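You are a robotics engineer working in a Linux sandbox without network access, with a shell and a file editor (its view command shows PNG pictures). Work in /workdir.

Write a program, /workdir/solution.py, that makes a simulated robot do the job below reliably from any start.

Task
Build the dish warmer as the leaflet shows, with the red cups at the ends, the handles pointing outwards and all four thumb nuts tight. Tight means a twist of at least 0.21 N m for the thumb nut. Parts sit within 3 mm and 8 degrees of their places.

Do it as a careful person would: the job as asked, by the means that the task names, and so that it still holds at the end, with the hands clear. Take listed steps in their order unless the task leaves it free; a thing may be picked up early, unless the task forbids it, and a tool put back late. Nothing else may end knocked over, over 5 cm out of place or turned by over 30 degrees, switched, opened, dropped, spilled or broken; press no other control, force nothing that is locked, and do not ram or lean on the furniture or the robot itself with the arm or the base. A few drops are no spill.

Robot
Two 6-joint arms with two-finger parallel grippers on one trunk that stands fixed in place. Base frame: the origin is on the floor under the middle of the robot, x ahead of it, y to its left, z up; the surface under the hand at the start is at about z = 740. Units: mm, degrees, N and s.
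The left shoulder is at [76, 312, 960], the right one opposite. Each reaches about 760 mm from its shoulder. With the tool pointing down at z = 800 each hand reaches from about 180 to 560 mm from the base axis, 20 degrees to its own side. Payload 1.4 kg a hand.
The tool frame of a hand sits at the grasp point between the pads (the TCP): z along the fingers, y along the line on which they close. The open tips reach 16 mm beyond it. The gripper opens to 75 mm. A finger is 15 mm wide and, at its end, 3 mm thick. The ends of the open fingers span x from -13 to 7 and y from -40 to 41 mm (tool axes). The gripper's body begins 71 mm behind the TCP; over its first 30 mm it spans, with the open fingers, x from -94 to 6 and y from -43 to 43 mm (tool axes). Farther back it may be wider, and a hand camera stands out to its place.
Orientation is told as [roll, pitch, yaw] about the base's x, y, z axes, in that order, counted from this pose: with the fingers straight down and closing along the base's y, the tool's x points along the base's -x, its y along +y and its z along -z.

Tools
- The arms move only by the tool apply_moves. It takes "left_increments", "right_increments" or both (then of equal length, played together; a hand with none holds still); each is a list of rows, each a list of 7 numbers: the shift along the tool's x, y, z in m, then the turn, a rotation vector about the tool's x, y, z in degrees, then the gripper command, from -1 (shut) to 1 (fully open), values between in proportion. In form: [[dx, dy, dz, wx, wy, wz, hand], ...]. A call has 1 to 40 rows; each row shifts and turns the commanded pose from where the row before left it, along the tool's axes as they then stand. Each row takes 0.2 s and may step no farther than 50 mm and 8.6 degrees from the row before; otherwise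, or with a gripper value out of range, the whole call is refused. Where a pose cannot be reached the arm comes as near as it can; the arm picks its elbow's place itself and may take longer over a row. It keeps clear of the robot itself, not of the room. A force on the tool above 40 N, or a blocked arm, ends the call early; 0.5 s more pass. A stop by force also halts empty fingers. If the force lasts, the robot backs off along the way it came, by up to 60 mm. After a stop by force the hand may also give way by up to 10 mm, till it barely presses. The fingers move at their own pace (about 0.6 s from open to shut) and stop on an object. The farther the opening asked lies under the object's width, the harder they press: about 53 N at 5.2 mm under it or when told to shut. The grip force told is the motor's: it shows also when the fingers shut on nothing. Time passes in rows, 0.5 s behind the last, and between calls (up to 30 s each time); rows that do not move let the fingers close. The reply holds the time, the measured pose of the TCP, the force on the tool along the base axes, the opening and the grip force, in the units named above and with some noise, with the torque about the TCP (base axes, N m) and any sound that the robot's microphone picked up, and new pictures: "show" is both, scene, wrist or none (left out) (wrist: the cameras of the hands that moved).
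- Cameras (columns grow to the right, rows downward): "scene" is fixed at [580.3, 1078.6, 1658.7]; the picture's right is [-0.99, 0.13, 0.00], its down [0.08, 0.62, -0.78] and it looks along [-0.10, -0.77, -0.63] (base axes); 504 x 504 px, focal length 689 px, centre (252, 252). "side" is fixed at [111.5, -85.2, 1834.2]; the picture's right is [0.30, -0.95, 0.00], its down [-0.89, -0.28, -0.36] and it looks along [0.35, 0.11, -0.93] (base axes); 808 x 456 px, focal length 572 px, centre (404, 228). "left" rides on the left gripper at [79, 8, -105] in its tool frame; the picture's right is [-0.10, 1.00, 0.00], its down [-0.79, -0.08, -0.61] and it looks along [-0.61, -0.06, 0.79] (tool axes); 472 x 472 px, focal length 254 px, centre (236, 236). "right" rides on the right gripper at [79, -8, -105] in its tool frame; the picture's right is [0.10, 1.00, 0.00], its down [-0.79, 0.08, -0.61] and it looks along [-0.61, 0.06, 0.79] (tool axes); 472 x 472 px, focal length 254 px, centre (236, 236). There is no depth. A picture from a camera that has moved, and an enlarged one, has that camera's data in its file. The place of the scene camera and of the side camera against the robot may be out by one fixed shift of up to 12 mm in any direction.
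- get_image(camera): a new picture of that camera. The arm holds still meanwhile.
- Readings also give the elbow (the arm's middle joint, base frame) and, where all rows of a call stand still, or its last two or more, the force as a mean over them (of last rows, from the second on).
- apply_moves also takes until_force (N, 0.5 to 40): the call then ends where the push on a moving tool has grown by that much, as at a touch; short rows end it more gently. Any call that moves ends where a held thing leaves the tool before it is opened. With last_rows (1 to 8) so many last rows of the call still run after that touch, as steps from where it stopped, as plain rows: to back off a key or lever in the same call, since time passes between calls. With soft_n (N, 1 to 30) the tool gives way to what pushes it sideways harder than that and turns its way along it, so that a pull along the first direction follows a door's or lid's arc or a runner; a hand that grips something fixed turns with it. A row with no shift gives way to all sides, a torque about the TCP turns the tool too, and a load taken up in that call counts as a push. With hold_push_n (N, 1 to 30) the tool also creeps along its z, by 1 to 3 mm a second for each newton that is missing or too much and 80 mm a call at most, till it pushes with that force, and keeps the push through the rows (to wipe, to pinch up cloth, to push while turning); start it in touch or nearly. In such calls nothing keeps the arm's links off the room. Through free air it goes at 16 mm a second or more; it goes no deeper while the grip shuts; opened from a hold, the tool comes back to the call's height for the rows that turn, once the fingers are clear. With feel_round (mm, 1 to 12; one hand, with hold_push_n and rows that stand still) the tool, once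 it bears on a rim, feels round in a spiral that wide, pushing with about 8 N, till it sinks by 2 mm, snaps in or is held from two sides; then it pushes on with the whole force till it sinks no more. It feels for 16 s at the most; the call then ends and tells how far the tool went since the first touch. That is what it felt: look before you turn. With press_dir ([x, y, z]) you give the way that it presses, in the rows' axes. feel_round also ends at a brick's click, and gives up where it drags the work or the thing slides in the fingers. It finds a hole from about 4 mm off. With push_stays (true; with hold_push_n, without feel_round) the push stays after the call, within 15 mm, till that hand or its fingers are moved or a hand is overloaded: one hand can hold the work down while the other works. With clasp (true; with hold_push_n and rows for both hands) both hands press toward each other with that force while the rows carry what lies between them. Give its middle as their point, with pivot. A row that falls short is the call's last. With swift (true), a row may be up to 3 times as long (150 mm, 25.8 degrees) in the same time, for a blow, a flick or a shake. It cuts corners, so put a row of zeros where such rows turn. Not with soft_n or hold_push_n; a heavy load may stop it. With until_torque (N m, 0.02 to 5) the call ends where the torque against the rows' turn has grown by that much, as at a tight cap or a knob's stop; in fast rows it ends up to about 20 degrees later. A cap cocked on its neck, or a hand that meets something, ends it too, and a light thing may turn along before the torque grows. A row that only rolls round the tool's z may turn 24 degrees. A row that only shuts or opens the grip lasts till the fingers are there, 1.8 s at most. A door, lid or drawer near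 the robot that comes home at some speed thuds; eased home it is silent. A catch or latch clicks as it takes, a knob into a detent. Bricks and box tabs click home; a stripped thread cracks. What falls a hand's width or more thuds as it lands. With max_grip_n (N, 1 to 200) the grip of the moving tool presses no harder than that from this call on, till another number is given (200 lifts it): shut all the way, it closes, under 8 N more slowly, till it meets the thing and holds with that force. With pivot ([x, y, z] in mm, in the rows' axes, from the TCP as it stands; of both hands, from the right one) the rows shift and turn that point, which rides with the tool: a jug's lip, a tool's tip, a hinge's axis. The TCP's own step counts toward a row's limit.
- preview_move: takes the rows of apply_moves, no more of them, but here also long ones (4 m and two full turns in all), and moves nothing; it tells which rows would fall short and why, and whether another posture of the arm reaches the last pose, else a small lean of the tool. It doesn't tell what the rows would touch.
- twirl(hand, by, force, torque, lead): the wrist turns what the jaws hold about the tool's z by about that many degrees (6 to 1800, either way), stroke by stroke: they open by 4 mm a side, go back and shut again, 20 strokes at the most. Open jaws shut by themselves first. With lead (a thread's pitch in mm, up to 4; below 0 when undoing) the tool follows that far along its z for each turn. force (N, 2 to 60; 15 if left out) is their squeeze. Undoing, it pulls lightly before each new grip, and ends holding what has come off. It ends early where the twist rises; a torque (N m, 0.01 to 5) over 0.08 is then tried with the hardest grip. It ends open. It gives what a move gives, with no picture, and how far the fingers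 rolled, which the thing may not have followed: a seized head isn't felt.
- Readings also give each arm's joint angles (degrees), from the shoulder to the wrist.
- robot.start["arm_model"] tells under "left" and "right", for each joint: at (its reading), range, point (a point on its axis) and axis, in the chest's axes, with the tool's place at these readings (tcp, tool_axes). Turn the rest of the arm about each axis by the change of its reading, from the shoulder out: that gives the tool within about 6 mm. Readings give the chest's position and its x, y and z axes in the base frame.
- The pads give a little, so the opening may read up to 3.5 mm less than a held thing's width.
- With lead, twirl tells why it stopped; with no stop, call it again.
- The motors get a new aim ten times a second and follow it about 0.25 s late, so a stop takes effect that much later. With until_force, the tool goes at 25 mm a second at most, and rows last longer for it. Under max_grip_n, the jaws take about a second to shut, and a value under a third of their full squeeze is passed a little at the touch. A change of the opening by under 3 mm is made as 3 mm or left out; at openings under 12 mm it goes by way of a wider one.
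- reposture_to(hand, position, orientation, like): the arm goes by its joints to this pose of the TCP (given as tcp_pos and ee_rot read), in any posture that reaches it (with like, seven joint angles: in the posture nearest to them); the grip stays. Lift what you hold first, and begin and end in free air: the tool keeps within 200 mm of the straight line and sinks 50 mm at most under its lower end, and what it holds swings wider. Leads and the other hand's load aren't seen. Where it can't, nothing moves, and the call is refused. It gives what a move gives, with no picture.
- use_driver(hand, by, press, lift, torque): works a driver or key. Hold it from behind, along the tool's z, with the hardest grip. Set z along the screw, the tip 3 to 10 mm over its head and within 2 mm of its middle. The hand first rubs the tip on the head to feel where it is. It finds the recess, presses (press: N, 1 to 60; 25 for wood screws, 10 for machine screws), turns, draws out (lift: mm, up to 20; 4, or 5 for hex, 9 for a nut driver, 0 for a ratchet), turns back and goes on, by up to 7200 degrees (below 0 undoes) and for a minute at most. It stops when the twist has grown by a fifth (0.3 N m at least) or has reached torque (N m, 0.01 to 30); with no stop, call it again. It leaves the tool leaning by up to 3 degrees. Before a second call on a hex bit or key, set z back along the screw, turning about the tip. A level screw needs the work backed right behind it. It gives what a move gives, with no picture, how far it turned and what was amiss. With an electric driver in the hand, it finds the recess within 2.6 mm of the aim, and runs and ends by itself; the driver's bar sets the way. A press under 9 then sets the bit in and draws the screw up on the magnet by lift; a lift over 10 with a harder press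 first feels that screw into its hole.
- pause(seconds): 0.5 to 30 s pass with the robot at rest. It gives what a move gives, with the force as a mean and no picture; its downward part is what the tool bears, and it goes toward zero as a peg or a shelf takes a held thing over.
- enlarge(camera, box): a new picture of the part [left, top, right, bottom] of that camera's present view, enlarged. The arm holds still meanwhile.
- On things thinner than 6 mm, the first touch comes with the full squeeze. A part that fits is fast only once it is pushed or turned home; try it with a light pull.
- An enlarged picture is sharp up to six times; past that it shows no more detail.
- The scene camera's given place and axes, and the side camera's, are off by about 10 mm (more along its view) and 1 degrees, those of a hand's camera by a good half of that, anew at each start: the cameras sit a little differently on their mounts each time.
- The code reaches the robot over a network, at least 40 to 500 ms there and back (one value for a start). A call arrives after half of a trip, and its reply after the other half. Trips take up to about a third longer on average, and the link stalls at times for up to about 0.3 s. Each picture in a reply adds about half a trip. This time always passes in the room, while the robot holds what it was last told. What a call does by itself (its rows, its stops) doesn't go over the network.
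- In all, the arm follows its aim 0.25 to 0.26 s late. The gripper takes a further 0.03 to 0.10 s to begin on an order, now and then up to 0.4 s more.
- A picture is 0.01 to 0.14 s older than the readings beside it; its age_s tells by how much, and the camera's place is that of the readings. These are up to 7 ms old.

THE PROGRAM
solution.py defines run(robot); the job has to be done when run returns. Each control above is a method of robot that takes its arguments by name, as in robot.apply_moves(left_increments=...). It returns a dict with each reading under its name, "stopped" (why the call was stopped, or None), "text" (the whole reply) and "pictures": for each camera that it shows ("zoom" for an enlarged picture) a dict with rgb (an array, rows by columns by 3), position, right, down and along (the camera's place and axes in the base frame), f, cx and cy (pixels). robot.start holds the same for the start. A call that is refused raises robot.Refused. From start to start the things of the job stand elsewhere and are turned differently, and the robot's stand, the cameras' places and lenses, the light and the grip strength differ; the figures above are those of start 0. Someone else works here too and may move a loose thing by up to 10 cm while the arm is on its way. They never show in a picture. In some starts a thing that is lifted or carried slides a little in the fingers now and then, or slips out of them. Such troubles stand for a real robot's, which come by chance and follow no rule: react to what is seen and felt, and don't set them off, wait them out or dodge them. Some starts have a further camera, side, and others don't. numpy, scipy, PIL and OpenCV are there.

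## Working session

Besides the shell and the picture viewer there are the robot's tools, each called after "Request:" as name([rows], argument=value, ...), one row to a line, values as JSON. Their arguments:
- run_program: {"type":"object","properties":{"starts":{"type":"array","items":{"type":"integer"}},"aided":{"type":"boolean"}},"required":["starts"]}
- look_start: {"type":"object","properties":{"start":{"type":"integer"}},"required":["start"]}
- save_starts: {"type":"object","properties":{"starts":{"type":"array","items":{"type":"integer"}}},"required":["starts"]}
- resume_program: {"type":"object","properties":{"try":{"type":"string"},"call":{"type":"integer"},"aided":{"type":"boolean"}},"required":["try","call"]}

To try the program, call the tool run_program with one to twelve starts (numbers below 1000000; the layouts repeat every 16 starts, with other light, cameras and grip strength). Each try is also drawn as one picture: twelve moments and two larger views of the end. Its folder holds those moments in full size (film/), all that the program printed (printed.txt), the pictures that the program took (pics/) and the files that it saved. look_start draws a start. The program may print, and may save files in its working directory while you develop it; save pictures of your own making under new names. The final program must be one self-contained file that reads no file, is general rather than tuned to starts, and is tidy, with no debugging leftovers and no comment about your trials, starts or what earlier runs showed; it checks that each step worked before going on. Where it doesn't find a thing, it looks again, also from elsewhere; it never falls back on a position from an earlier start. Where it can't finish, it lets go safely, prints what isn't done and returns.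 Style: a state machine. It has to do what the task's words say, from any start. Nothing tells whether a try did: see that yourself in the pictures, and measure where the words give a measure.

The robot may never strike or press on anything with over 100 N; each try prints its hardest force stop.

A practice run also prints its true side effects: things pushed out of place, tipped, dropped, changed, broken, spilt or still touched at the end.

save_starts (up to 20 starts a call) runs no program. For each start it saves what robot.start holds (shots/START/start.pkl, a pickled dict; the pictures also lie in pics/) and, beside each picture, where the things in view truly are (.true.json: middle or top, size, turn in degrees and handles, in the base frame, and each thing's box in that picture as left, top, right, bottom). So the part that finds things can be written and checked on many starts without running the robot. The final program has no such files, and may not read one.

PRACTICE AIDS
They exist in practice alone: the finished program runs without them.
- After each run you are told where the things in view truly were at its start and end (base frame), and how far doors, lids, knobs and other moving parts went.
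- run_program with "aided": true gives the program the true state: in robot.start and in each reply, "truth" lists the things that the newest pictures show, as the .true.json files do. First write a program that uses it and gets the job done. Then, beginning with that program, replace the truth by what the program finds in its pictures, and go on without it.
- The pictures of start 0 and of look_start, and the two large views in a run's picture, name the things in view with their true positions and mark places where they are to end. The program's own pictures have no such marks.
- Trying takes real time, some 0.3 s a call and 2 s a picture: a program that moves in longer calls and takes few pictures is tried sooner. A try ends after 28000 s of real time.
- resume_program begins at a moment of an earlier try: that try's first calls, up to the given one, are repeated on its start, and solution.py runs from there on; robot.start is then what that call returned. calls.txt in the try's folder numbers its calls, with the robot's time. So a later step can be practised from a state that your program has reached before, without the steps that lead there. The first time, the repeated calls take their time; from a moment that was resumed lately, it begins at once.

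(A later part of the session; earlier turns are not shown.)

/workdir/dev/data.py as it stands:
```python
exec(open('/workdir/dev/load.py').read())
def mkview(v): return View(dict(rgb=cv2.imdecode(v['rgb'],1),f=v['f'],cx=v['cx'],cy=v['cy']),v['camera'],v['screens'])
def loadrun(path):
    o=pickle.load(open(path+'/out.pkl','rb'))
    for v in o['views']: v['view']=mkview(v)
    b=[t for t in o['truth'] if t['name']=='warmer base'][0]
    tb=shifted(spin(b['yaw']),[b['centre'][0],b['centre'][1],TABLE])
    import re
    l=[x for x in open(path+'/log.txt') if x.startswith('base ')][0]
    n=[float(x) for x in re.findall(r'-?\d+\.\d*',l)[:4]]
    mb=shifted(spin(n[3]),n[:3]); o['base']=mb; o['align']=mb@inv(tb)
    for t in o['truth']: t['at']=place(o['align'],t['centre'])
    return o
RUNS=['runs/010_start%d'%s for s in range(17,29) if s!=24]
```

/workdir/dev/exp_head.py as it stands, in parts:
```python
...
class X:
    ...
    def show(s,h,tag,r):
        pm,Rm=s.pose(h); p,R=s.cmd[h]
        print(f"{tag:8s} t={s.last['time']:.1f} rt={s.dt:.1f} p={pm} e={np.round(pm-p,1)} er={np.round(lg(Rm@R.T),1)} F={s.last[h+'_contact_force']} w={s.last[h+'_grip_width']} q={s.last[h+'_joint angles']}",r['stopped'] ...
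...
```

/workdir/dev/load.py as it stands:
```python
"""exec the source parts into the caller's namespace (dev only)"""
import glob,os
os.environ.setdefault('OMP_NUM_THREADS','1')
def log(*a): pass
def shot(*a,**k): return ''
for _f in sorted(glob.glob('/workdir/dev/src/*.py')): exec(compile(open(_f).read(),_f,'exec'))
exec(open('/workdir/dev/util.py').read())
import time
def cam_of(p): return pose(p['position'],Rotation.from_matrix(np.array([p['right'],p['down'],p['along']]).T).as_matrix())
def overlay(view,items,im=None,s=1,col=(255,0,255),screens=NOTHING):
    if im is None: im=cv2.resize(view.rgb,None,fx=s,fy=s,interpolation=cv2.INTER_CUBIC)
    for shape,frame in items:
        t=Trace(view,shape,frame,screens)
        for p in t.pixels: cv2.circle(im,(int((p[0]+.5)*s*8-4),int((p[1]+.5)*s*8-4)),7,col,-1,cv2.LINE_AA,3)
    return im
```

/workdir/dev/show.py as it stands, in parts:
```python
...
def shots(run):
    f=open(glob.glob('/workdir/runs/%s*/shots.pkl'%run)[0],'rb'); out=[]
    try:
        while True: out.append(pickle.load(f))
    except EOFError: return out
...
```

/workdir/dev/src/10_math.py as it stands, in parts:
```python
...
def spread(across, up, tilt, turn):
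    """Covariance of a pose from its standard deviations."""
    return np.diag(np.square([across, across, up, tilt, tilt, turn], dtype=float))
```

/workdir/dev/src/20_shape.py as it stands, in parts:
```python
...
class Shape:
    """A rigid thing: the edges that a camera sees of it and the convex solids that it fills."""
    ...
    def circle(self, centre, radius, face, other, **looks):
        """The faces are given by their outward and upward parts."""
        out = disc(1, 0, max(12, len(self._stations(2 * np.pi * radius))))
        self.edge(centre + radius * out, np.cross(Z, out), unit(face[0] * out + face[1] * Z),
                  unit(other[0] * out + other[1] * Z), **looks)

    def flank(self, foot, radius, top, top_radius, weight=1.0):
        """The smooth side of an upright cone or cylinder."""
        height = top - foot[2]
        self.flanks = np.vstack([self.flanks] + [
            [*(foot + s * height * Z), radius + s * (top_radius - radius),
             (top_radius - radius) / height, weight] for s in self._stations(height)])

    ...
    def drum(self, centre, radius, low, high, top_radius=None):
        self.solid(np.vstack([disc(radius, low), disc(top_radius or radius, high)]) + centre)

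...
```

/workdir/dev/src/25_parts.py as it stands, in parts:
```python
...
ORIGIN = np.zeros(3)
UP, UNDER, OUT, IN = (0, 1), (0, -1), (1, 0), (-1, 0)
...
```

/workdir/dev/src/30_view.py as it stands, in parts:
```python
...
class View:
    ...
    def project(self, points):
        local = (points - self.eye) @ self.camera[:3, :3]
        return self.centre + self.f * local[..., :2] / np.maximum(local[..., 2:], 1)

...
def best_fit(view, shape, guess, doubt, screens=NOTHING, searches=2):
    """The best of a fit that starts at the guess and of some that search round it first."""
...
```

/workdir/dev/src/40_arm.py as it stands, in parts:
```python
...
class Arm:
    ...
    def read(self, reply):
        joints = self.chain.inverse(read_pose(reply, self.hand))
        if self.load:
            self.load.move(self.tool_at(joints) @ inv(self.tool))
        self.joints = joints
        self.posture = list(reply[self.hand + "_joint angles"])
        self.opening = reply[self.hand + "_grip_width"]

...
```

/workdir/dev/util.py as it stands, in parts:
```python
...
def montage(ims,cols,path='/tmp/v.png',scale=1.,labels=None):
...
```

```bash
cd /workdir; tail -n +331 dev/src/70_job*; cat dev/devlog.py dev/x4.py
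```

```text
        log('    in hand', *(lambda g: (g[:3, 3], g[:3, 2]))(inv(arm.tool) @ arm.load.frame))  #dev

    def pick(self):
        plan = self.plan
        self.take(plan.thing, {plan.arm: plan.pick}, plan.width)
        self.lift(plan.arm)
        self.see_load(plan.arm)
        return State.FIT if plan.rest is None else State.SET_DOWN

    def set_down(self):
        arm, thing = self.plan.arm, self.plan.arm.load
        self.travel(arm, shifted(self.plan.put, 25 * Z))
        seen = thing.track(self.rig.look(arm, thing.skin, 15), self.screens(), SLIP, SLID)
        self.carry(shifted(thing.kind.nearest(self.plan.rest, thing.frame), np.outer([8, -3], Z)), 5)
        self.let_go(45)
        self.settle(thing)
        self.loose.append(thing)
        if not seen:
            self.lose(thing)
        return State.CHOOSE

    # ---- moving the base and the grid with both hands

    def haul(self, thing, goals):
        risk, grasps, route = plan_shift(self.arms, thing, goals, self.solids(thing))
        if not np.isfinite(risk):
            raise Setback(f"the {thing.kind.name} cannot be moved")
        log('  haul', risk, route[-1][:3, 3], heading(route[-1]), 'height', route[0][2, 3] - thing.frame[2, 3])  #dev
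        self.take(thing, {arm: thing.frame @ grasp for arm, grasp in grasps.items()}, thing.kind.sites[0].width)
        motions = route @ inv(thing.frame)
        starts = {arm: arm.tool for arm in self.arms}
        for part in (motions[:1], motions[:1], motions[1:-1], shifted(motions[-1:], -3 * Z)):
            self.rig.glide({arm: part @ starts[arm] for arm in self.arms}, 8, free=False)
            log('    weight', *[(arm.command - arm.joints, arm.sag(arm.joints)) for arm in self.arms])  #dev
        thing.frame = route[-1]
        if thing is not self.base:
            self.loose.append(thing)
        self.let_go(60)
        for arm in self.arms:
            self.rig.anchor(arm)
        arm = self.arms[0]
        seen = replace(thing, doubt=ROUGH)
        if seen.track(self.rig.look(arm), self.screens(thing), CREEP, MOVED):
            thing.frame = seen.frame
            self.settle(thing)

    def shift(self):
        self.haul(self.base, [(shifted(spin(turn), [x, y, TABLE]), abs(x - 350) / 400 + abs(y) / 300)
                              for turn in (-90, 90) for x in range(330, 371, 10) for y in range(-40, 41, 10)])
        return State.CHOOSE

    def lift_grid(self):
        seat, grid = self.todo[0], next(thing for thing in self.loose if thing.kind is GRID)
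        goal = GRID.nearest(self.base.frame @ seat.frame, grid.frame)
        hover = shifted(goal, (seat.entry + 25) * Z)
        route = between(shifted(grid.frame, 30 * Z), hover, 6)
        route[1:, 2, 3] = np.minimum(route[0, 2, 3] + 45 * np.arange(1, 6), hover[2, 3])
        risk, grasps = plan_pair(self.arms, grid, np.concatenate([route, goal[None]]), self.solids(grid))
        log('  grid risk', risk)  #dev
        if risk > 2 * TOO_RISKY:
            self.haul(grid, [(shifted(spin(90), [x, y, TABLE + 6]), abs(x - 520) / 400 + abs(y) / 300)
                             for x in range(470, 581, 10) for y in range(-60, 61, 10)])
            return State.CHOOSE
        self.take(grid, {arm: grid.frame @ grasp for arm, grasp in grasps.items()}, GRID.sites[0].width)
        motions = route @ inv(grid.frame)
        self.rig.glide({arm: motions @ arm.tool for arm in self.arms}, 20, free=False)
        return State.FIT

    # ---- fitting a part into its seat

    def see_base(self, arm, view, drift):
        base = self.bases[arm]
        others = [thing for thing in self.loose if thing.kind not in BOARDS]
        screens = solids_of(self.seated(base) + others + ([arm.load] if arm.load else []))
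        if not base.track(view, screens, drift, spread(10, 3, 1, 4)):
            self.lost = self.base
            raise Setback("the base is not where it was")

    def aim(self, arm, height, trim=ORIGIN):
        """The tool's pose that holds the part this high over its seat."""
        seat = self.todo[0]
        goal = self.bases[arm].frame @ shifted(seat.frame, height * Z + trim)
        return seat.kind.nearest(goal, arm.load.frame) @ inv(arm.load.frame) @ arm.tool

    def offset(self, arm):
        """From its seat to the underside of the part where the hand holds it, in the base's axes."""
        middle = arm.tool if arm.load.kind is GRID else arm.load.frame
        point = np.r_[middle[:2, 3], arm.load.skin[:, 2].min()]
        return (point - place(self.aim(arm, 0) @ inv(arm.tool), point)) @ self.bases[arm].frame[:3, :3]

    def lowest(self, arm):
        """How close over its seat the hand can take the part without touching anything itself."""
        base, heights = self.bases[arm], np.arange(self.todo[0].entry + 4, -1, -1)
        room = hand_clearance(shifted(self.aim(arm, 0), np.outer(heights, Z)), arm.opening,
                              solids_of([base] + self.seated(base)), 1)
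        return heights[np.minimum.accumulate(room) > -0.5].min(initial=heights[0] + 1)

    def measure(self, arm, margin=None):
        """Finds both the held part and the base in one picture."""
        spots = np.array([arm.tool[:3, 3], np.r_[arm.tool[:2, 3], TABLE]])
        view = self.rig.look(arm, spots, margin or (38 if arm.load.kind.round else 75))
        self.see_load(arm, view)
        self.see_base(arm, view, CREEP)
        log('    offset', self.offset(arm), 'tilt', float(angle(arm.load.frame[:3, 2], self.bases[arm].frame[:3, 2])))  #dev

    def lower(self, heights, trims, pace, free):
        self.rig.glide({arm: [self.aim(arm, height, trim) for height in heights]
                        for arm, trim in trims.items()}, pace, free)

    def enter(self, trims, lowest):
        """Sets the part onto what takes it, again and again till it goes in."""
        seat = self.todo[0]
        inside = max(seat.entry - seat.bite, (seat.entry + lowest) / 2)
        for _ in range(9):
            self.lower([seat.entry + 4, seat.entry + 1, seat.entry - 9], trims, 3, False)
            for arm in trims:
                self.measure(arm)
            stuck = [arm for arm in trims if self.offset(arm)[2] > inside]
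            if not stuck:
                return
            for arm in stuck:
                # The touch tells the part's true height, and so its distance from the camera.
                offset = self.offset(arm)
                sight = unit(arm.tool[:3, :3] @ (12 * Z - arm.mount[:3, 3])) @ self.bases[arm].frame[:3, :3]
                offset += 0.7 * sight * np.clip((seat.entry - offset[2]) / min(sight[2], -0.4), -6, 6)
                trims[arm] = np.clip(trims[arm] - 0.7 * offset * [1, 1, 0], -5, 5)
                log('    stuck', offset, 'trim', trims[arm])  #dev
        raise Setback(f"the {seat.kind.name} does not go into its seat")

    def fit_part(self):
        seat, arms = self.todo[0], self.holders()
        if len(arms) == 1:
            self.travel(arms[0], shifted(self.plan.put, (seat.entry - seat.drop + 25) * Z))
        for arm in arms:
            self.bases[arm] = replace(self.base, doubt=spread(3, 2, 0.6, 0.8))
            self.measure(arm, 200)
        lowest = max(seat.drop, *(self.lowest(arm) for arm in arms))
        log('    lowest', lowest)  #dev
        if lowest > max(seat.entry / 2, min(seat.entry + 2, 10), seat.drop):
            raise Setback(f"the {seat.kind.name} lies badly in the hand")
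        trims = dict.fromkeys(arms, ORIGIN)
        for height in (7, 5, 5):
            self.lower([seat.entry + height], trims, 8, True)
            for arm in arms:
                self.measure(arm)
            if max(np.linalg.norm(self.offset(arm)[:2]) for arm in arms) < 2.5:
                break
        self.enter(trims, lowest)
        if seat.kind is NUT:
            return State.TIGHTEN
        if seat.entry - 9 > lowest:
            self.lower([lowest], trims, 9, False)
            log('    down', *[self.offset(arm) for arm in arms])  #dev
        self.plan = replace(self.plan, arm=arms[0])
        self.let_go(max(seat.entry, 20) + 20)
        return State.CHECK

    def tighten(self):
        arm = self.plan.arm
        arm.load = None
        for _ in range(4):
            before = arm.tool
            reply = self.rig.call("twirl", hand=arm.hand, by=1800, force=15, torque=0.3, lead=PITCH)
            log('  twirled', gap(before, arm.tool), arm.opening, {k: v for k, v in reply.items() if not k.startswith(('left', 'right', 'chest', 'pic', 'text'))})  #dev
            shot(self.rig.look(arm, arm.tool[None, :3, 3], 30), tag='twirl')  #dev
            if reply["stopped"] or "twist" in reply["text"]:
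                break
        arm.command, arm.jaws = arm.joints, arm.opening
        self.free(arm)
        return State.CHECK

    def check(self):
        seat, arm = self.todo[0], self.plan.arm
        base = self.bases[arm]
        part = Thing(seat.kind, base.frame @ seat.frame, spread(2, 3, 4, 1))
        view = self.rig.look(arm, part.skin, 35)
        self.loose.append(part)
        self.see_base(arm, view, CREEP * 4)
        self.base.frame = levelled(base)
        self.settle(self.base)
        part.frame = base.frame @ seat.frame
        found = part.track(view, solids_of([base] + self.seated(base)), CREEP, SLID)
        part.move(self.base.frame @ inv(base.frame))
        log('  checked', seat.kind.name, found, gap(seat.kind.nearest(self.base.frame @ seat.frame, part.frame), part.frame))  #dev
        if found and seat.holds(part, self.base):
            self.loose.remove(part)
            return self.next_seat()
        self.lose(part)
        raise Setback(f"the {seat.kind.name} does not sit right")

    # ---- when something goes wrong

    def put_back(self):
        """Puts the grid down where it came from, or the base where it is."""
        thing = self.holders()[0].load
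        goal = self.origin
        if thing.kind is BASE:
            goal = shifted(spin(heading(thing.frame)), np.r_[thing.frame[:2, 3], TABLE])
        route = between(thing.frame, goal, 6)
        route[:, 2, 3] = TABLE + ROD_TOP + 25 if self.over_base(thing) else thing.frame[2, 3]
        route[-1, 2, 3] = min(route[-1, 2, 3], TABLE + 60)
        self.carry(np.concatenate([route if thing.kind is GRID else route[:0], shifted(goal[None], -3 * Z)]))
        self.let_go(60)
        self.lost = self.base if thing.kind is BASE else Thing(GRID, goal)

    def free(self, arm):
        """Takes a hand up and away from whatever it touches."""
        if arm.load:
            self.lift(arm, free=False)
        elif arm.tool[2, 3] < TABLE + 150:
            self.rig.jaws({arm: max(arm.jaws, min(arm.opening + LOOSE, 75))}, relax=True)
            self.rig.glide({arm: [shifted(arm.tool, 25 * Z), shifted(backed_off(arm.tool), 15 * Z)]}, free=False)
        self.rig.anchor(arm)

    def recover(self):
        for arm in self.arms:
            if self.plan and self.plan.arm is arm:
                arm.mishaps += [self.plan.pick, self.plan.put]
            if arm.load and arm.opening < 4:
                self.lost = self.base if arm.load.kind is BASE else arm.load
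                arm.load, arm.burden = None, 0.0
        self.plan = None
        if any(arm.load.kind.weight for arm in self.holders()):
            self.put_back()
        for arm in self.arms:
            self.free(arm)
        return State.CHOOSE if self.base else State.CALIBRATE

    def give_up(self):
        return State.DONE


def run(robot):
    job, state = Job(robot), State.CALIBRATE  #final
    job, state = resumed(robot)  #dev
    steps = {
        State.CALIBRATE: job.calibrate, State.SURVEY: job.survey, State.SEARCH: job.search,
        State.CHOOSE: job.choose,
        State.SHIFT: job.shift, State.PICK: job.pick, State.LIFT_GRID: job.lift_grid,
        State.SET_DOWN: job.set_down, State.FIT: job.fit_part, State.TIGHTEN: job.tighten,
        State.CHECK: job.check, State.RECOVER: job.recover, State.GIVE_UP: job.give_up,
    }
    while state is not State.DONE:
        checkpoint(job, state)  #dev
        try:
            state = steps[state]()
        except (Setback, robot.Refused) as setback:
            log('SETBACK', setback)  #dev
            job.setbacks += 1
            state = State.RECOVER if job.setbacks <= PATIENCE else State.GIVE_UP
        except Exception:  #dev
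            import traceback; log('CRASH', traceback.format_exc()); return  #dev

# ---- dev only: logging, pictures, checkpoints
import pickle, time, sys, os, types
np.set_printoptions(precision=2, suppress=True, linewidth=250)
LOG = open('log.txt', 'w', buffering=1); SHOTS = open('shots.pkl', 'wb'); TEXT = open('text.txt', 'w', buffering=1); DEV = dict(calls=0, shots=0, time=0)
def log(*a): print(*['%.2f' % x if isinstance(x, float) else x for x in a], file=LOG)
def keep(view, **k):
    return dict(rgb=cv2.imencode('.png', view.rgb)[1], f=view.f, cx=view.centre[0] + .5, cy=view.centre[1] + .5, camera=view.camera, screens=view.screens, **k)
def shot(view, kind=None, frame=None, screens=NOTHING, tag=''):
    pickle.dump(keep(view, kind=kind and kind.name, frame=frame, more=screens.astype(np.float32), tag=tag, call=DEV['calls']), SHOTS); SHOTS.flush(); DEV['shots'] += 1
    return '#%d' % (DEV['shots'] - 1)
def called(rig, name, arguments, reply):
    DEV['calls'] += 1; DEV['time'] = reply.get('time', DEV['time'])
    if 'left_tcp_pos' in reply: rig.last = {k: v for k, v in reply.items() if k not in ('pictures', 'truth')}
    rest = [l for l in reply['text'].split('\n') if not l.startswith(('left_', 'right_', 'chest', 'time'))]
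    if name not in ('enlarge', 'get_image'): TEXT.write('%d %s %s\n' % (DEV['calls'], name, rest))
    if name == 'twirl' or reply.get('stopped'): log('    !!', name, reply.get('stopped'), '|', ' '.join(l for l in reply['text'].split('\n') if not l.startswith(('left_', 'right_', 'chest', 'time')))[:400])
    for k in reply:
        if 'sound' in k or 'heard' in k: log('    !! sound', k, reply[k])
ALLKINDS = lambda: [BASE] + PARTS + BOARDS
class P(pickle.Pickler):
    def persistent_id(self, o):
        if isinstance(o, Kind): return 'K%d' % ALLKINDS().index(o)
        if isinstance(o, type) and globals().get(o.__name__) is o and o.__module__ == __name__: return 'C' + o.__name__
        if o is DEV.get('robot'): return 'R'
        if isinstance(o, State): return 'S' + o.name
    def reducer_override(self, o):
        if not isinstance(o, type) and type(o).__module__ == __name__ and hasattr(o, '__dict__') and not callable(o):
            return object.__new__, (type(o),), {k: v for k, v in o.__dict__.items() if k not in ('views',)}
        return NotImplemented
class U(pickle.Unpickler):
    def persistent_load(self, p):
        return ALLKINDS()[int(p[1:])] if p[0] == 'K' else globals()[p[1:]] if p[0] == 'C' else State[p[1:]] if p[0] == 'S' else DEV['robot']
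def checkpoint(job, state):
    DEV['robot'] = job.rig.robot
    log('==', state.name, 'call', DEV['calls'], 't', DEV['time'], 'cpu', time.process_time())
    if state.name in ('CHOOSE', 'FIT', 'TIGHTEN', 'SURVEY'):
        with open('state%04d.pkl' % DEV['calls'], 'wb') as f: P(f).dump((job, state, DEV['calls']))
def resumed(robot):
    DEV['robot'] = robot
    if robot.start.get('time', 0) > 0.5:
        job, state, DEV['calls'] = U(open(open('/workdir/dev/resume.txt').read().strip(), 'rb')).load()
        for a in job.arms: a.__dict__.setdefault('mishaps', [])
        for k in ('lost', 'origin'): job.__dict__.setdefault(k, None)
        for a in job.arms: a.posture = list(robot.start[a.hand + '_joint angles']) if a.hand + '_joint angles' in robot.start else getattr(a, 'posture', None)
        fresh = seats(); job.todo = fresh[len(fresh) - len(job.todo):]; job.filled = fresh[:len(job.filled)]
        return job, state
    return Job(robot), State.CALIBRATE
MOVES = open('moves.pkl', 'wb')
def record(arm, before, path, free):
    pickle.dump(dict(hand=arm.hand, before=before, path=path, free=free, way=arm.way, command=arm.command, joints=arm.joints, state=arm.friction.state.copy(), sag=arm.sag(arm.joints), call=DEV['calls']), MOVES); MOVES.flush()

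def x_choose(self):
    if DEV.get('began'): return x_old(self) if len(self.filled) < 1 and self.setbacks < 3 else State.DONE
    DEV['began'] = 1
    arm = self.arms[0]; arm.jaws = 38
    for lean, x, y, yaw in ((30, 400, -120, -45), (38, 420, -120, -45), (45, 420, -130, -45), (52, 420, -130, -45), (-30, 300, 330, 0), (-45, 260, 330, 0), (-52, 250, 330, 0)):
        tool = over(arm, x, y, 0, yaw, lean)
        low = -hand_clearance(tool[None], 38, NOTHING, 30)[0]
        if arm.room(arm.joints_for(shifted(tool, low * Z))) < 0: log('  no reach', lean); continue
        self.travel(arm, shifted(tool, (low + 45) * Z))
        self.rig.glide({arm: [shifted(tool, (low - 3) * Z)]}, 5, free=False)
        log('  touch lean', lean, 'true lean', float(angle(arm.tool[:3, 2], -Z)), 'model says', hand_clearance(arm.tool[None], 38, NOTHING, 30), 'tcp', arm.tool[:3, 3], self.rig.last['left_contact_force'])
        self.rig.glide({arm: [shifted(tool, (low + 45) * Z)]}, free=False)
    self.go(arm, arm.joints_for(over(arm, 450, 300, 200, 0, 0)))
    a = arm.tool
    for s in (1, -1):
        r = self.rig.call('apply_moves', left_increments=[[-0.04 * s, 0, 0, 0, 0, 0, 0]] * 5 + [[0] * 7] * 2)
        log('  reach', gap(a, arm.tool), r['text'][-400:])
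    self.rig.anchor(arm)
    self.todo = [Seat(NUT, seats()[-1].frame, 13.6, 10, 0.5)]
    return State.CHOOSE
x_old = Job.choose; Job.choose = x_choose
def x_tighten(self):
    arm = self.plan.arm
    shot(self.rig.look(arm, arm.tool[None, :3, 3], 25), tag='twirl')
    arm.load = None
    for by in (360, 1800, 1800, 1800):
        before = arm.tool
        reply = self.rig.call("twirl", hand=arm.hand, by=by, force=15, torque=0.3, lead=PITCH)
        log('  twirled', gap(before, arm.tool), arm.joints, shot(self.rig.look(arm, arm.tool[None, :3, 3], 25), tag='twirl'), reply['text'], list(reply))
    arm.command, arm.jaws = arm.joints, arm.opening
    self.free(arm)
    for j in varied(viewpoints(arm, place(self.base.frame, RODS[-1] + 100 * Z), (170, 220), (15, 40), 120), 2, [arm.joints]):
        self.go(arm, j); log(shot(self.rig.look(arm, place(self.base.frame, RODS[-1:] + 100 * Z), 25)))
    return State.DONE
Job.tighten = x_tighten
```

```bash
cd /workdir; ls runs | tail -8; cat dev/l.sh dev/p.sh dev/show.py dev/zoom.py dev/ed.py; tail -50 runs/026_start21/log.txt | cut -c1-420
```

```text
021_start21
022_start21
023_start21
024_start0
024_start17
024_start21
025_start21
026_start21
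#!/bin/bash
# l.sh RUN [n] : brief log, then the last n lines in full
f=$(ls -d /workdir/runs/$1*/log.txt | head -1)
grep -E '^(SETBACK|CRASH|  plan|  checked|  haul|  grid|    !!|  [a-z])' $f | grep -v '^  sight\|^  found' | cut -c1-170
echo ...; tail -${2:-12} $f | sed 's/ lead \[[^]]*\]//' | cut -c1-170
#!/bin/bash
# p.sh RUN pattern before after : log round a pattern
f=$(ls -d /workdir/runs/$1*/log.txt | head -1)
grep -B${3:-20} -A${4:-2} -m${5:-1} -E "$2" $f | sed 's/ lead \[[^]]*\]//; s/^ *//; s/  */ /g; s/\[ /[/g' | cut -c1-150
"""show.py RUN n n n [scale] : overlays of logged shots"""
exec(open('/workdir/dev/data.py').read())
import sys,glob
def shots(run):
    f=open(glob.glob('/workdir/runs/%s*/shots.pkl'%run)[0],'rb'); out=[]
    try:
        while True: out.append(pickle.load(f))
    except EOFError: return out
KINDS={k.name:k for k in [BASE]+PARTS}
if __name__=='__main__' and len(sys.argv)>2:
    S=shots(sys.argv[1]); ims=[]; ns=[int(a) for a in sys.argv[2:] if '.' not in a]; sc=[float(a) for a in sys.argv[2:] if '.' in a] or [1.]
    for n in ns:
        s=S[n]; V=mkview(s); ims.append(overlay(V,[(KINDS[s['kind']].shape,s['frame'])] if s['kind'] else [],screens=s['more']))
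    montage(ims,min(len(ims),3 if sc[0]>.8 else 4),labels=ns,scale=sc[0])
"""zoom.py RUN n x0 y0 x1 y1 scale"""
import sys; A=sys.argv[1:]; sys.argv=sys.argv[:1]
exec(open('/workdir/dev/show.py').read())
s=shots(A[0])[int(A[1])]; x0,y0,x1,y1,k=map(int,A[2:7]); V=mkview(s)
im=overlay(V,[(KINDS[s['kind']].shape,s['frame'])],screens=s['more'],s=k)
montage([(255*(im[y0*k:y1*k,x0*k:x1*k]/255)**0.7)],1)
def sub(f,a,b,n=1):
    f='/workdir/dev/src/'+f if '/' not in f else f
    s=open(f).read(); assert a in s,(f,a[:80]); assert n==0 or s.count(a)==n,(f,a[:80],s.count(a)); open(f,'w').write(s.replace(a,b))
def cut(f,a,b,new):
    """replace from marker a up to (not including) marker b"""
    f='/workdir/dev/src/'+f if '/' not in f else f
    s=open(f).read(); assert s.count(a)==1,(f,a,s.count(a)); i=s.index(a); j=s.index(b,i+len(a)) if b else len(s); open(f,'w').write(s[:i]+new+s[j:])
left_tcp_pos: [388.0, 149.4, 838.7]
left_ee_rot: [-3.0, -1.3, -148.0]
left_contact_force: [3.6, -0.9, 1.3]
left_wrist_torque: [-0.24, -0.17, -0.05]
left_grip_width: 7.8
left_grip_force: 41.9
left_joint angles: [31.0, 24.8, 0.0, 107.4, 51.0, 90.2, -117.0]
left_elbow: [172.0, 232.9, 1199.9]
right_tcp_pos: [256.5, -424.4, 991.8]
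right_ee_rot: [0.3, 0.4, -10.2]
right_contact_force: [-0.4, 0.8, 0.1]
right_wrist_torque: [-0.01, 0.0, -0.02]
right_grip_width: 36.0
right_grip_force: 0.1
right_joint angles: [-29.0, 0.8, 0.0, 101.2, 78.5, 89.8, -18.9]
right_elbow: [80.9, -312.1, 1224.0]
chest position: [-0.1, 0.1, 960.0]
chest axes: [[1.0, 0.0, 0.0001], [0.0, 1.0, 0.0], [-0.0001, 0.0, 1.0]]
fingers rolled: 3.0
strokes: 3
stopped: the arm has no room for the strokes ['stopped', 'text', 'time', 'left_tcp_pos', 'left_ee_rot', 'left_contact_force', 'left_wrist_torque', 'left_grip_width', 'left_grip_force', 'left_joint angles', 'left_elbow', 'right_tcp_pos', 'right_ee_rot', 'right_contact_force', 'right_wrist_torque', 'right_grip_width', 'right_grip_force', 'right_joint angles', 'right_elbow', 'chest position', 'chest axes', 'fingers roll
    !! twirl None | fingers rolled: 3.0 strokes: 3
  twirled [ -1.79  -0.14 -18.01  -1.01  -0.26   0.19] [  30.86   25.89  110.4    46.22   89.48 -116.97] #24 time: 504.0
left_tcp_pos: [386.1, 149.2, 820.6]
left_ee_rot: [-2.0, -1.6, -147.8]
left_contact_force: [0.8, -0.7, 2.7]
left_mean force: [1.89, -1.25, 2.7]
left_wrist_torque: [0.09, 0.04, 0.08]
left_grip_width: 74.7
left_grip_force: 0.0
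left_joint angles: [30.8, 25.9, 0.0, 110.4, 46.2, 89.4, -117.0]
left_elbow: [175.9, 231.0, 1196.7]
right_tcp_pos: [256.4, -424.4, 991.9]
right_ee_rot: [0.4, 0.4, -10.2]
right_contact_force: [0.0, -0.1, -0.6]
right_mean force: [0.0, 0.02, 0.01]
right_wrist_torque: [-0.02, 0.02, -0.01]
right_grip_width: 36.0
right_grip_force: 0.1
right_joint angles: [-29.0, 0.8, 0.0, 101.2, 78.5, 89.8, -18.9]
right_elbow: [81.1, -310.7, 1224.0]
chest position: [0.0, 0.1, 960.0]
chest axes: [[1.0, 0.0, 0.0], [0.0, 1.0, 0.0], [0.0, 0.0, 1.0]]
fingers rolled: 3.0
strokes: 3 ['stopped', 'text', 'time', 'left_tcp_pos', 'left_ee_rot', 'left_contact_force', 'left_mean force', 'left_wrist_torque', 'left_grip_width', 'left_grip_force', 'left_joint angles', 'left_elbow', 'right_tcp_pos', 'right_ee_rot', 'right_contact_force', 'right_mean force', 'right_wrist_torque', 'right_grip_width', 'right_grip_force', 'right_joint angles', 'right_elbow', 'chest position', 'chest axes', 'fingers
    left 7 touch miss [-2.98  1.78 -5.45  0.56  0.81 -0.12] lead [ 0.01 -1.57 -1.76  0.94  0.12  0.08] F [-0.1, -0.3, -3.4] w 74.70
    left 28 free miss [-0.58  0.18  0.96 -0.29  0.39 -0.06] lead [ 0.59  1.35 -1.11  0.84  1.41  1.13] F [-2.0, 5.6, -0.5] w 74.70
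#25
    left 10 free miss [-1.42  0.61 -4.75  0.65  0.76 -0.19] lead [-0.41  0.23  0.46 -0.52 -0.66  1.  ] F [-1.6, -0.5, 2.5] w 74.70
#26
```

View /workdir/start0/pics/000_side.png

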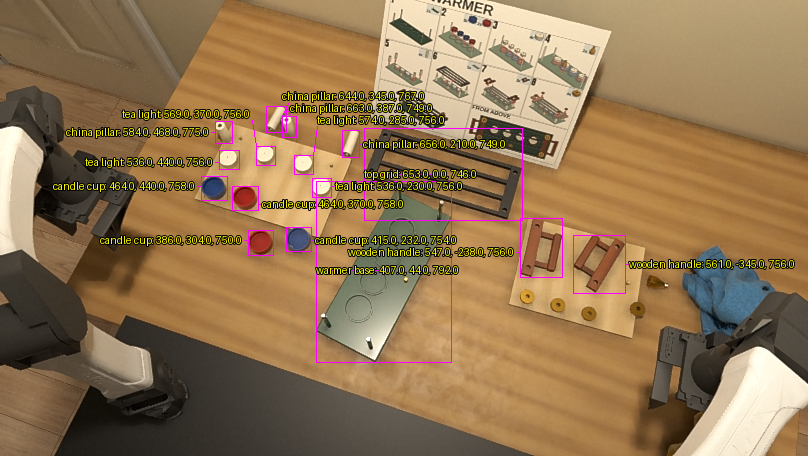

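```bash
cd /workdir; grep -n -E 'track thumb|in hand|gripped|offset|== ' runs/026_start21/log.txt | cut -c1-200 | tail -40; cat dev/data.py | head -70
```

```text
51:== CHOOSE call 89 t 181.70 cpu 0.58
52:== SHIFT call 89 t 181.70 cpu 0.58
68:    gripped [7.8, 7.8] 8
84:== CHOOSE call 110 t 227.60 cpu 1.10
86:== PICK call 110 t 227.60 cpu 1.53
89:    track thumb nut sup 0.79 seen 1.00 [ 8.2   3.08 -7.82 -0.12 -0.44  0.  ] #3
96:== RECOVER call 118 t 245.60 cpu 1.65
98:== CHOOSE call 123 t 253.20 cpu 1.67
99:== SEARCH call 123 t 253.20 cpu 1.67
104:== CHOOSE call 127 t 264.70 cpu 2.09
106:== PICK call 127 t 264.70 cpu 2.51
108:    track thumb nut sup 0.79 seen 1.00 [ 8.41  2.26 -7.41 -0.26 -0.67  0.01] #6
114:    gripped [26.0] 28
116:    track thumb nut sup 0.80 seen 0.81 [ 0.67  0.27  1.69 -0.35 -0.82  0.01] #7
117:    in hand [ 5.35  1.34 12.91] [-0.61  0.   -0.79]
118:== SET_DOWN call 137 t 283.80 cpu 2.70
120:    track thumb nut sup 0.83 seen 0.80 [ 0.04  0.06 -0.   -0.1  -0.11  0.  ] #8
123:== CHOOSE call 143 t 297.00 cpu 2.83
125:== PICK call 143 t 297.00 cpu 3.24
128:    track thumb nut sup 0.85 seen 1.00 [ -1.97  -8.49 -10.29  -0.02   1.    -0.02] #9
135:== RECOVER call 151 t 316.20 cpu 3.36
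137:== CHOOSE call 156 t 323.60 cpu 3.38
138:== SEARCH call 156 t 323.60 cpu 3.38
143:== CHOOSE call 160 t 335.90 cpu 3.78
145:== PICK call 160 t 335.90 cpu 4.13
147:    track thumb nut sup 0.70 seen 1.00 [ 1.2  -4.45 -9.98  0.15  1.41  0.  ] #12
153:    gripped [26.7] 28
155:    track thumb nut sup 0.78 seen 0.76 [ 0.88 -1.08  0.21 -0.94  0.31  0.01] #13
156:    in hand [-2.4  -0.68 16.55] [ 0.01  0.01 -1.  ]
157:== FIT call 170 t 354.60 cpu 4.54
159:    track thumb nut sup 0.94 seen 0.76 [ 0.08  0.13 -0.04  0.25 -0.2   0.01] #14
160:    in hand [-2.34 -0.67 16.58] [ 0.01  0.01 -1.  ]
162:    offset [ 1.04  5.41 33.09] tilt 1.57
165:    track thumb nut sup 0.88 seen 0.76 [0.11 0.18 0.41 0.06 0.11 0.  ] #16
166:    in hand [-2.3  -0.64 16.44] [ 0.01  0.01 -1.  ]
168:    offset [ 0.1  -0.33 22.27] tilt 0.43
170:    track thumb nut sup 0.86 seen 0.76 [ 0.1   0.07  0.13  0.07 -0.34  0.01] #18
171:    in hand [-2.27 -0.61 16.42] [ 0.01  0.01 -1.  ]
173:    offset [-0.45 -0.44  6.6 ] tilt 0.22
174:== TIGHTEN call 176 t 364.60 cpu 5.05
exec(open('/workdir/dev/load.py').read())
def mkview(v): return View(dict(rgb=cv2.imdecode(v['rgb'],1),f=v['f'],cx=v['cx'],cy=v['cy']),v['camera'],v['screens'])
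def loadrun(path):
    o=pickle.load(open(path+'/out.pkl','rb'))
    for v in o['views']: v['view']=mkview(v)
    b=[t for t in o['truth'] if t['name']=='warmer base'][0]
    tb=shifted(spin(b['yaw']),[b['centre'][0],b['centre'][1],TABLE])
    import re
    l=[x for x in open(path+'/log.txt') if x.startswith('base ')][0]
    n=[float(x) for x in re.findall(r'-?\d+\.\d*',l)[:4]]
    mb=shifted(spin(n[3]),n[:3]); o['base']=mb; o['align']=mb@inv(tb)
    for t in o['truth']: t['at']=place(o['align'],t['centre'])
    return o
RUNS=['runs/010_start%d'%s for s in range(17,29) if s!=24]
```

```bash
cd /workdir; python3 dev/show.py 026 3 6 9 12 7 13
```

```text
(no output)
```

View /tmp/v.png

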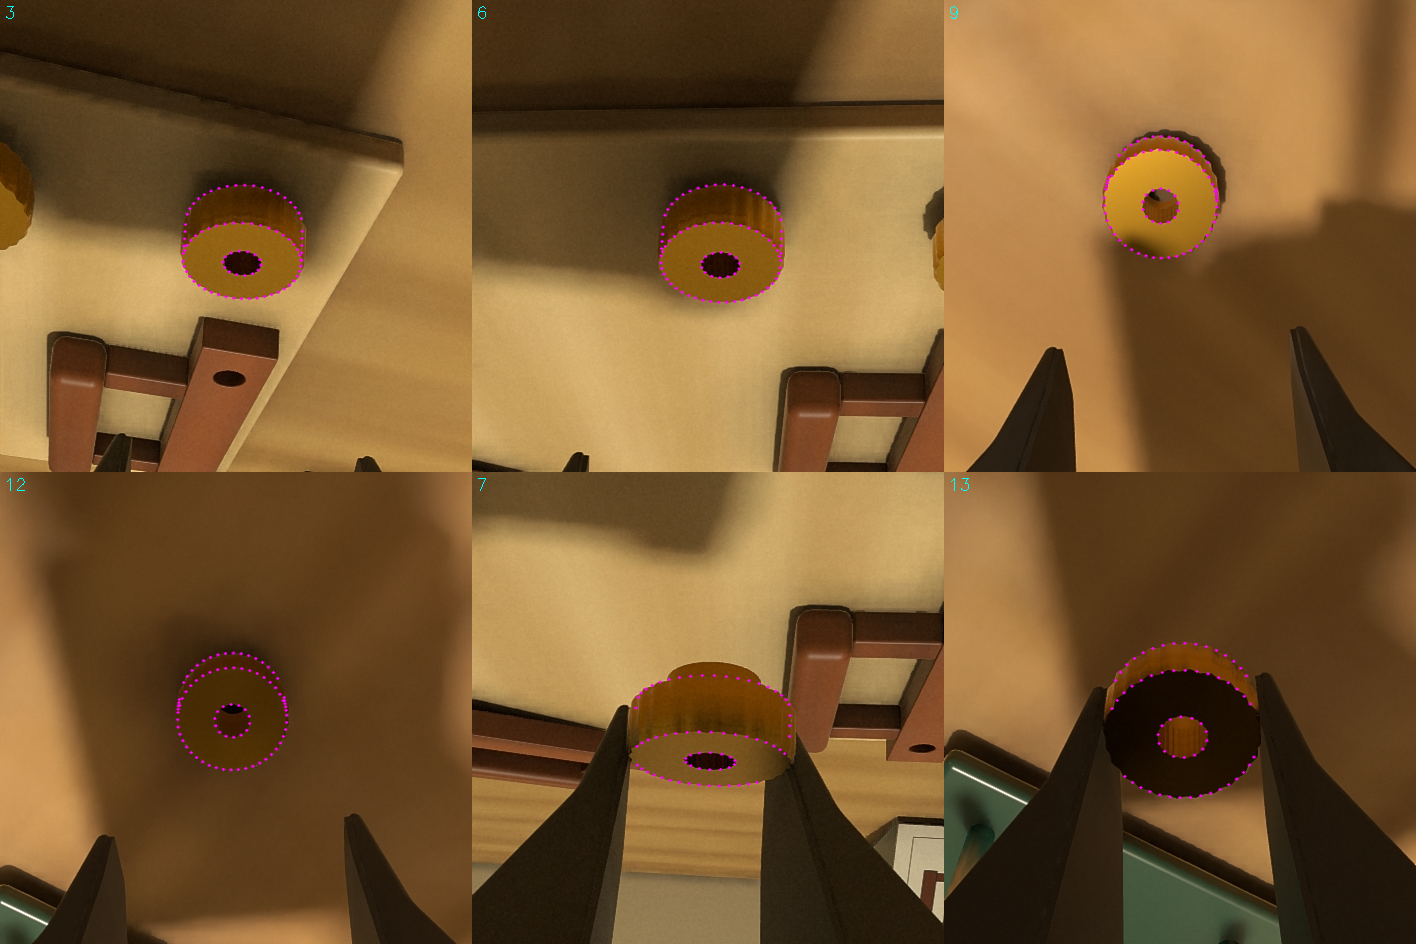

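```bash
cd /workdir; cat > /tmp/nut.py <<'E'
import sys; sys.argv=sys.argv[:1]
exec(open('/workdir/dev/show.py').read())
S=shots('026')
def mk(R,H,rb,hb,rh):
    s=Shape(1.0)
    top=(H+hb)/2; low=top-H
    s.circle(top*Z,R,UP,OUT); s.circle(low*Z,R,UNDER,OUT); s.circle(top*Z,rh,UP,UP)
    s.circle(-top*Z,rb,UNDER,OUT); s.flank(low*Z,R,top,R); s.flank(-top*Z,rb,low,rb)
    s.drum(ORIGIN,R,low,top); s.drum(ORIGIN,rb,-top,low); s.drum(ORIGIN,rb,-top,low)
    return s
ims=[]
for n in (7,8,3,13):
    s=S[n]; V=mkview(s); best=[]
    for H in (9,9.5,10):
      for rb in (7,7.5,8):
        for hb in ((3,4,5,6) if n in(7,8) else (4,)):
          for rh in (4,):
            sh=mk(13,H,rb,hb,rh); g=s['frame'].copy(); g[:3,3]=V.eye+(g[:3,3]-V.eye)*13/14
            f=best_fit(V,sh,g,spread(3,3,3,3),s['more'],0); best.append((round(f.support,3),H,rb,hb,rh,f,sh))
    best.sort(key=lambda b:-b[0]); print(n,[b[:5] for b in best[:6]], best[0][5].frame[:3,3])
    im=overlay(V,[(best[0][6],best[0][5].frame)],screens=s['more'],s=3); p=V.project(best[0][5].frame[:3,3]).astype(int)*3
    ims.append(255*(im[p[1]-270:p[1]+270,p[0]-300:p[0]+300]/255)**.7)
montage(ims,2)
E
python3 /tmp/nut.py; grep -h gripped runs/024*/log.txt | sort | uniq -c | sort -k5 | head -40
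```

```text
7 [(0.8, 9, 7.5, 5, 4), (0.787, 9, 8, 5, 4), (0.739, 9, 7, 3, 4), (0.732, 9, 7.5, 3, 4), (0.725, 9, 7, 4, 4), (0.725, 9, 7, 5, 4)] [ 483.08 -296.4   819.59]
8 [(0.789, 9, 7.5, 5, 4), (0.786, 9, 8, 5, 4), (0.768, 9, 7, 3, 4), (0.766, 9, 7.5, 3, 4), (0.741, 9, 7, 4, 4), (0.738, 9, 8, 3, 4)] [300.74 241.84 768.92]
3 [(0.754, 9, 8, 4, 4), (0.752, 9, 7, 4, 4), (0.75, 9, 7.5, 4, 4), (0.723, 9.5, 8, 4, 4), (0.717, 9.5, 7, 4, 4), (0.71, 9.5, 7.5, 4, 4)] [ 491.15 -239.17  757.16]
13 [(0.722, 9, 7, 4, 4), (0.722, 9, 7.5, 4, 4), (0.7, 9.5, 7, 4, 4), (0.7, 9.5, 7.5, 4, 4), (0.685, 9, 8, 4, 4), (0.677, 9.5, 8, 4, 4)] [306.12 246.43 814.77]
      1     gripped [18.0] 20
      1     gripped [18.3] 20
      1     gripped [18.9] 20
      1     gripped [20.8] 22.00
      1     gripped [21.1] 24
      1     gripped [22.3] 24
      1     gripped [22.6] 24
      1     gripped [36.0] 38
      1     gripped [36.6] 38
      1     gripped [45.9] 47
      1     gripped [54.6] 55
      1     gripped [8.7] 10.00
      2     gripped [43.1] 38
      2     gripped [45.3] 47
      3     gripped [14.9] 15.50
      3     gripped [18.6] 20
      3     gripped [21.4] 24
      3     gripped [45.8] 47
      4     gripped [17.7] 20
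      4     gripped [36.4] 38
      6     gripped [36.3] 38
      6     gripped [45.6] 47
      1     gripped [21.7, 21.7] 22
      1     gripped [7.6, 7.6] 8
      3     gripped [7.8, 7.8] 8
```

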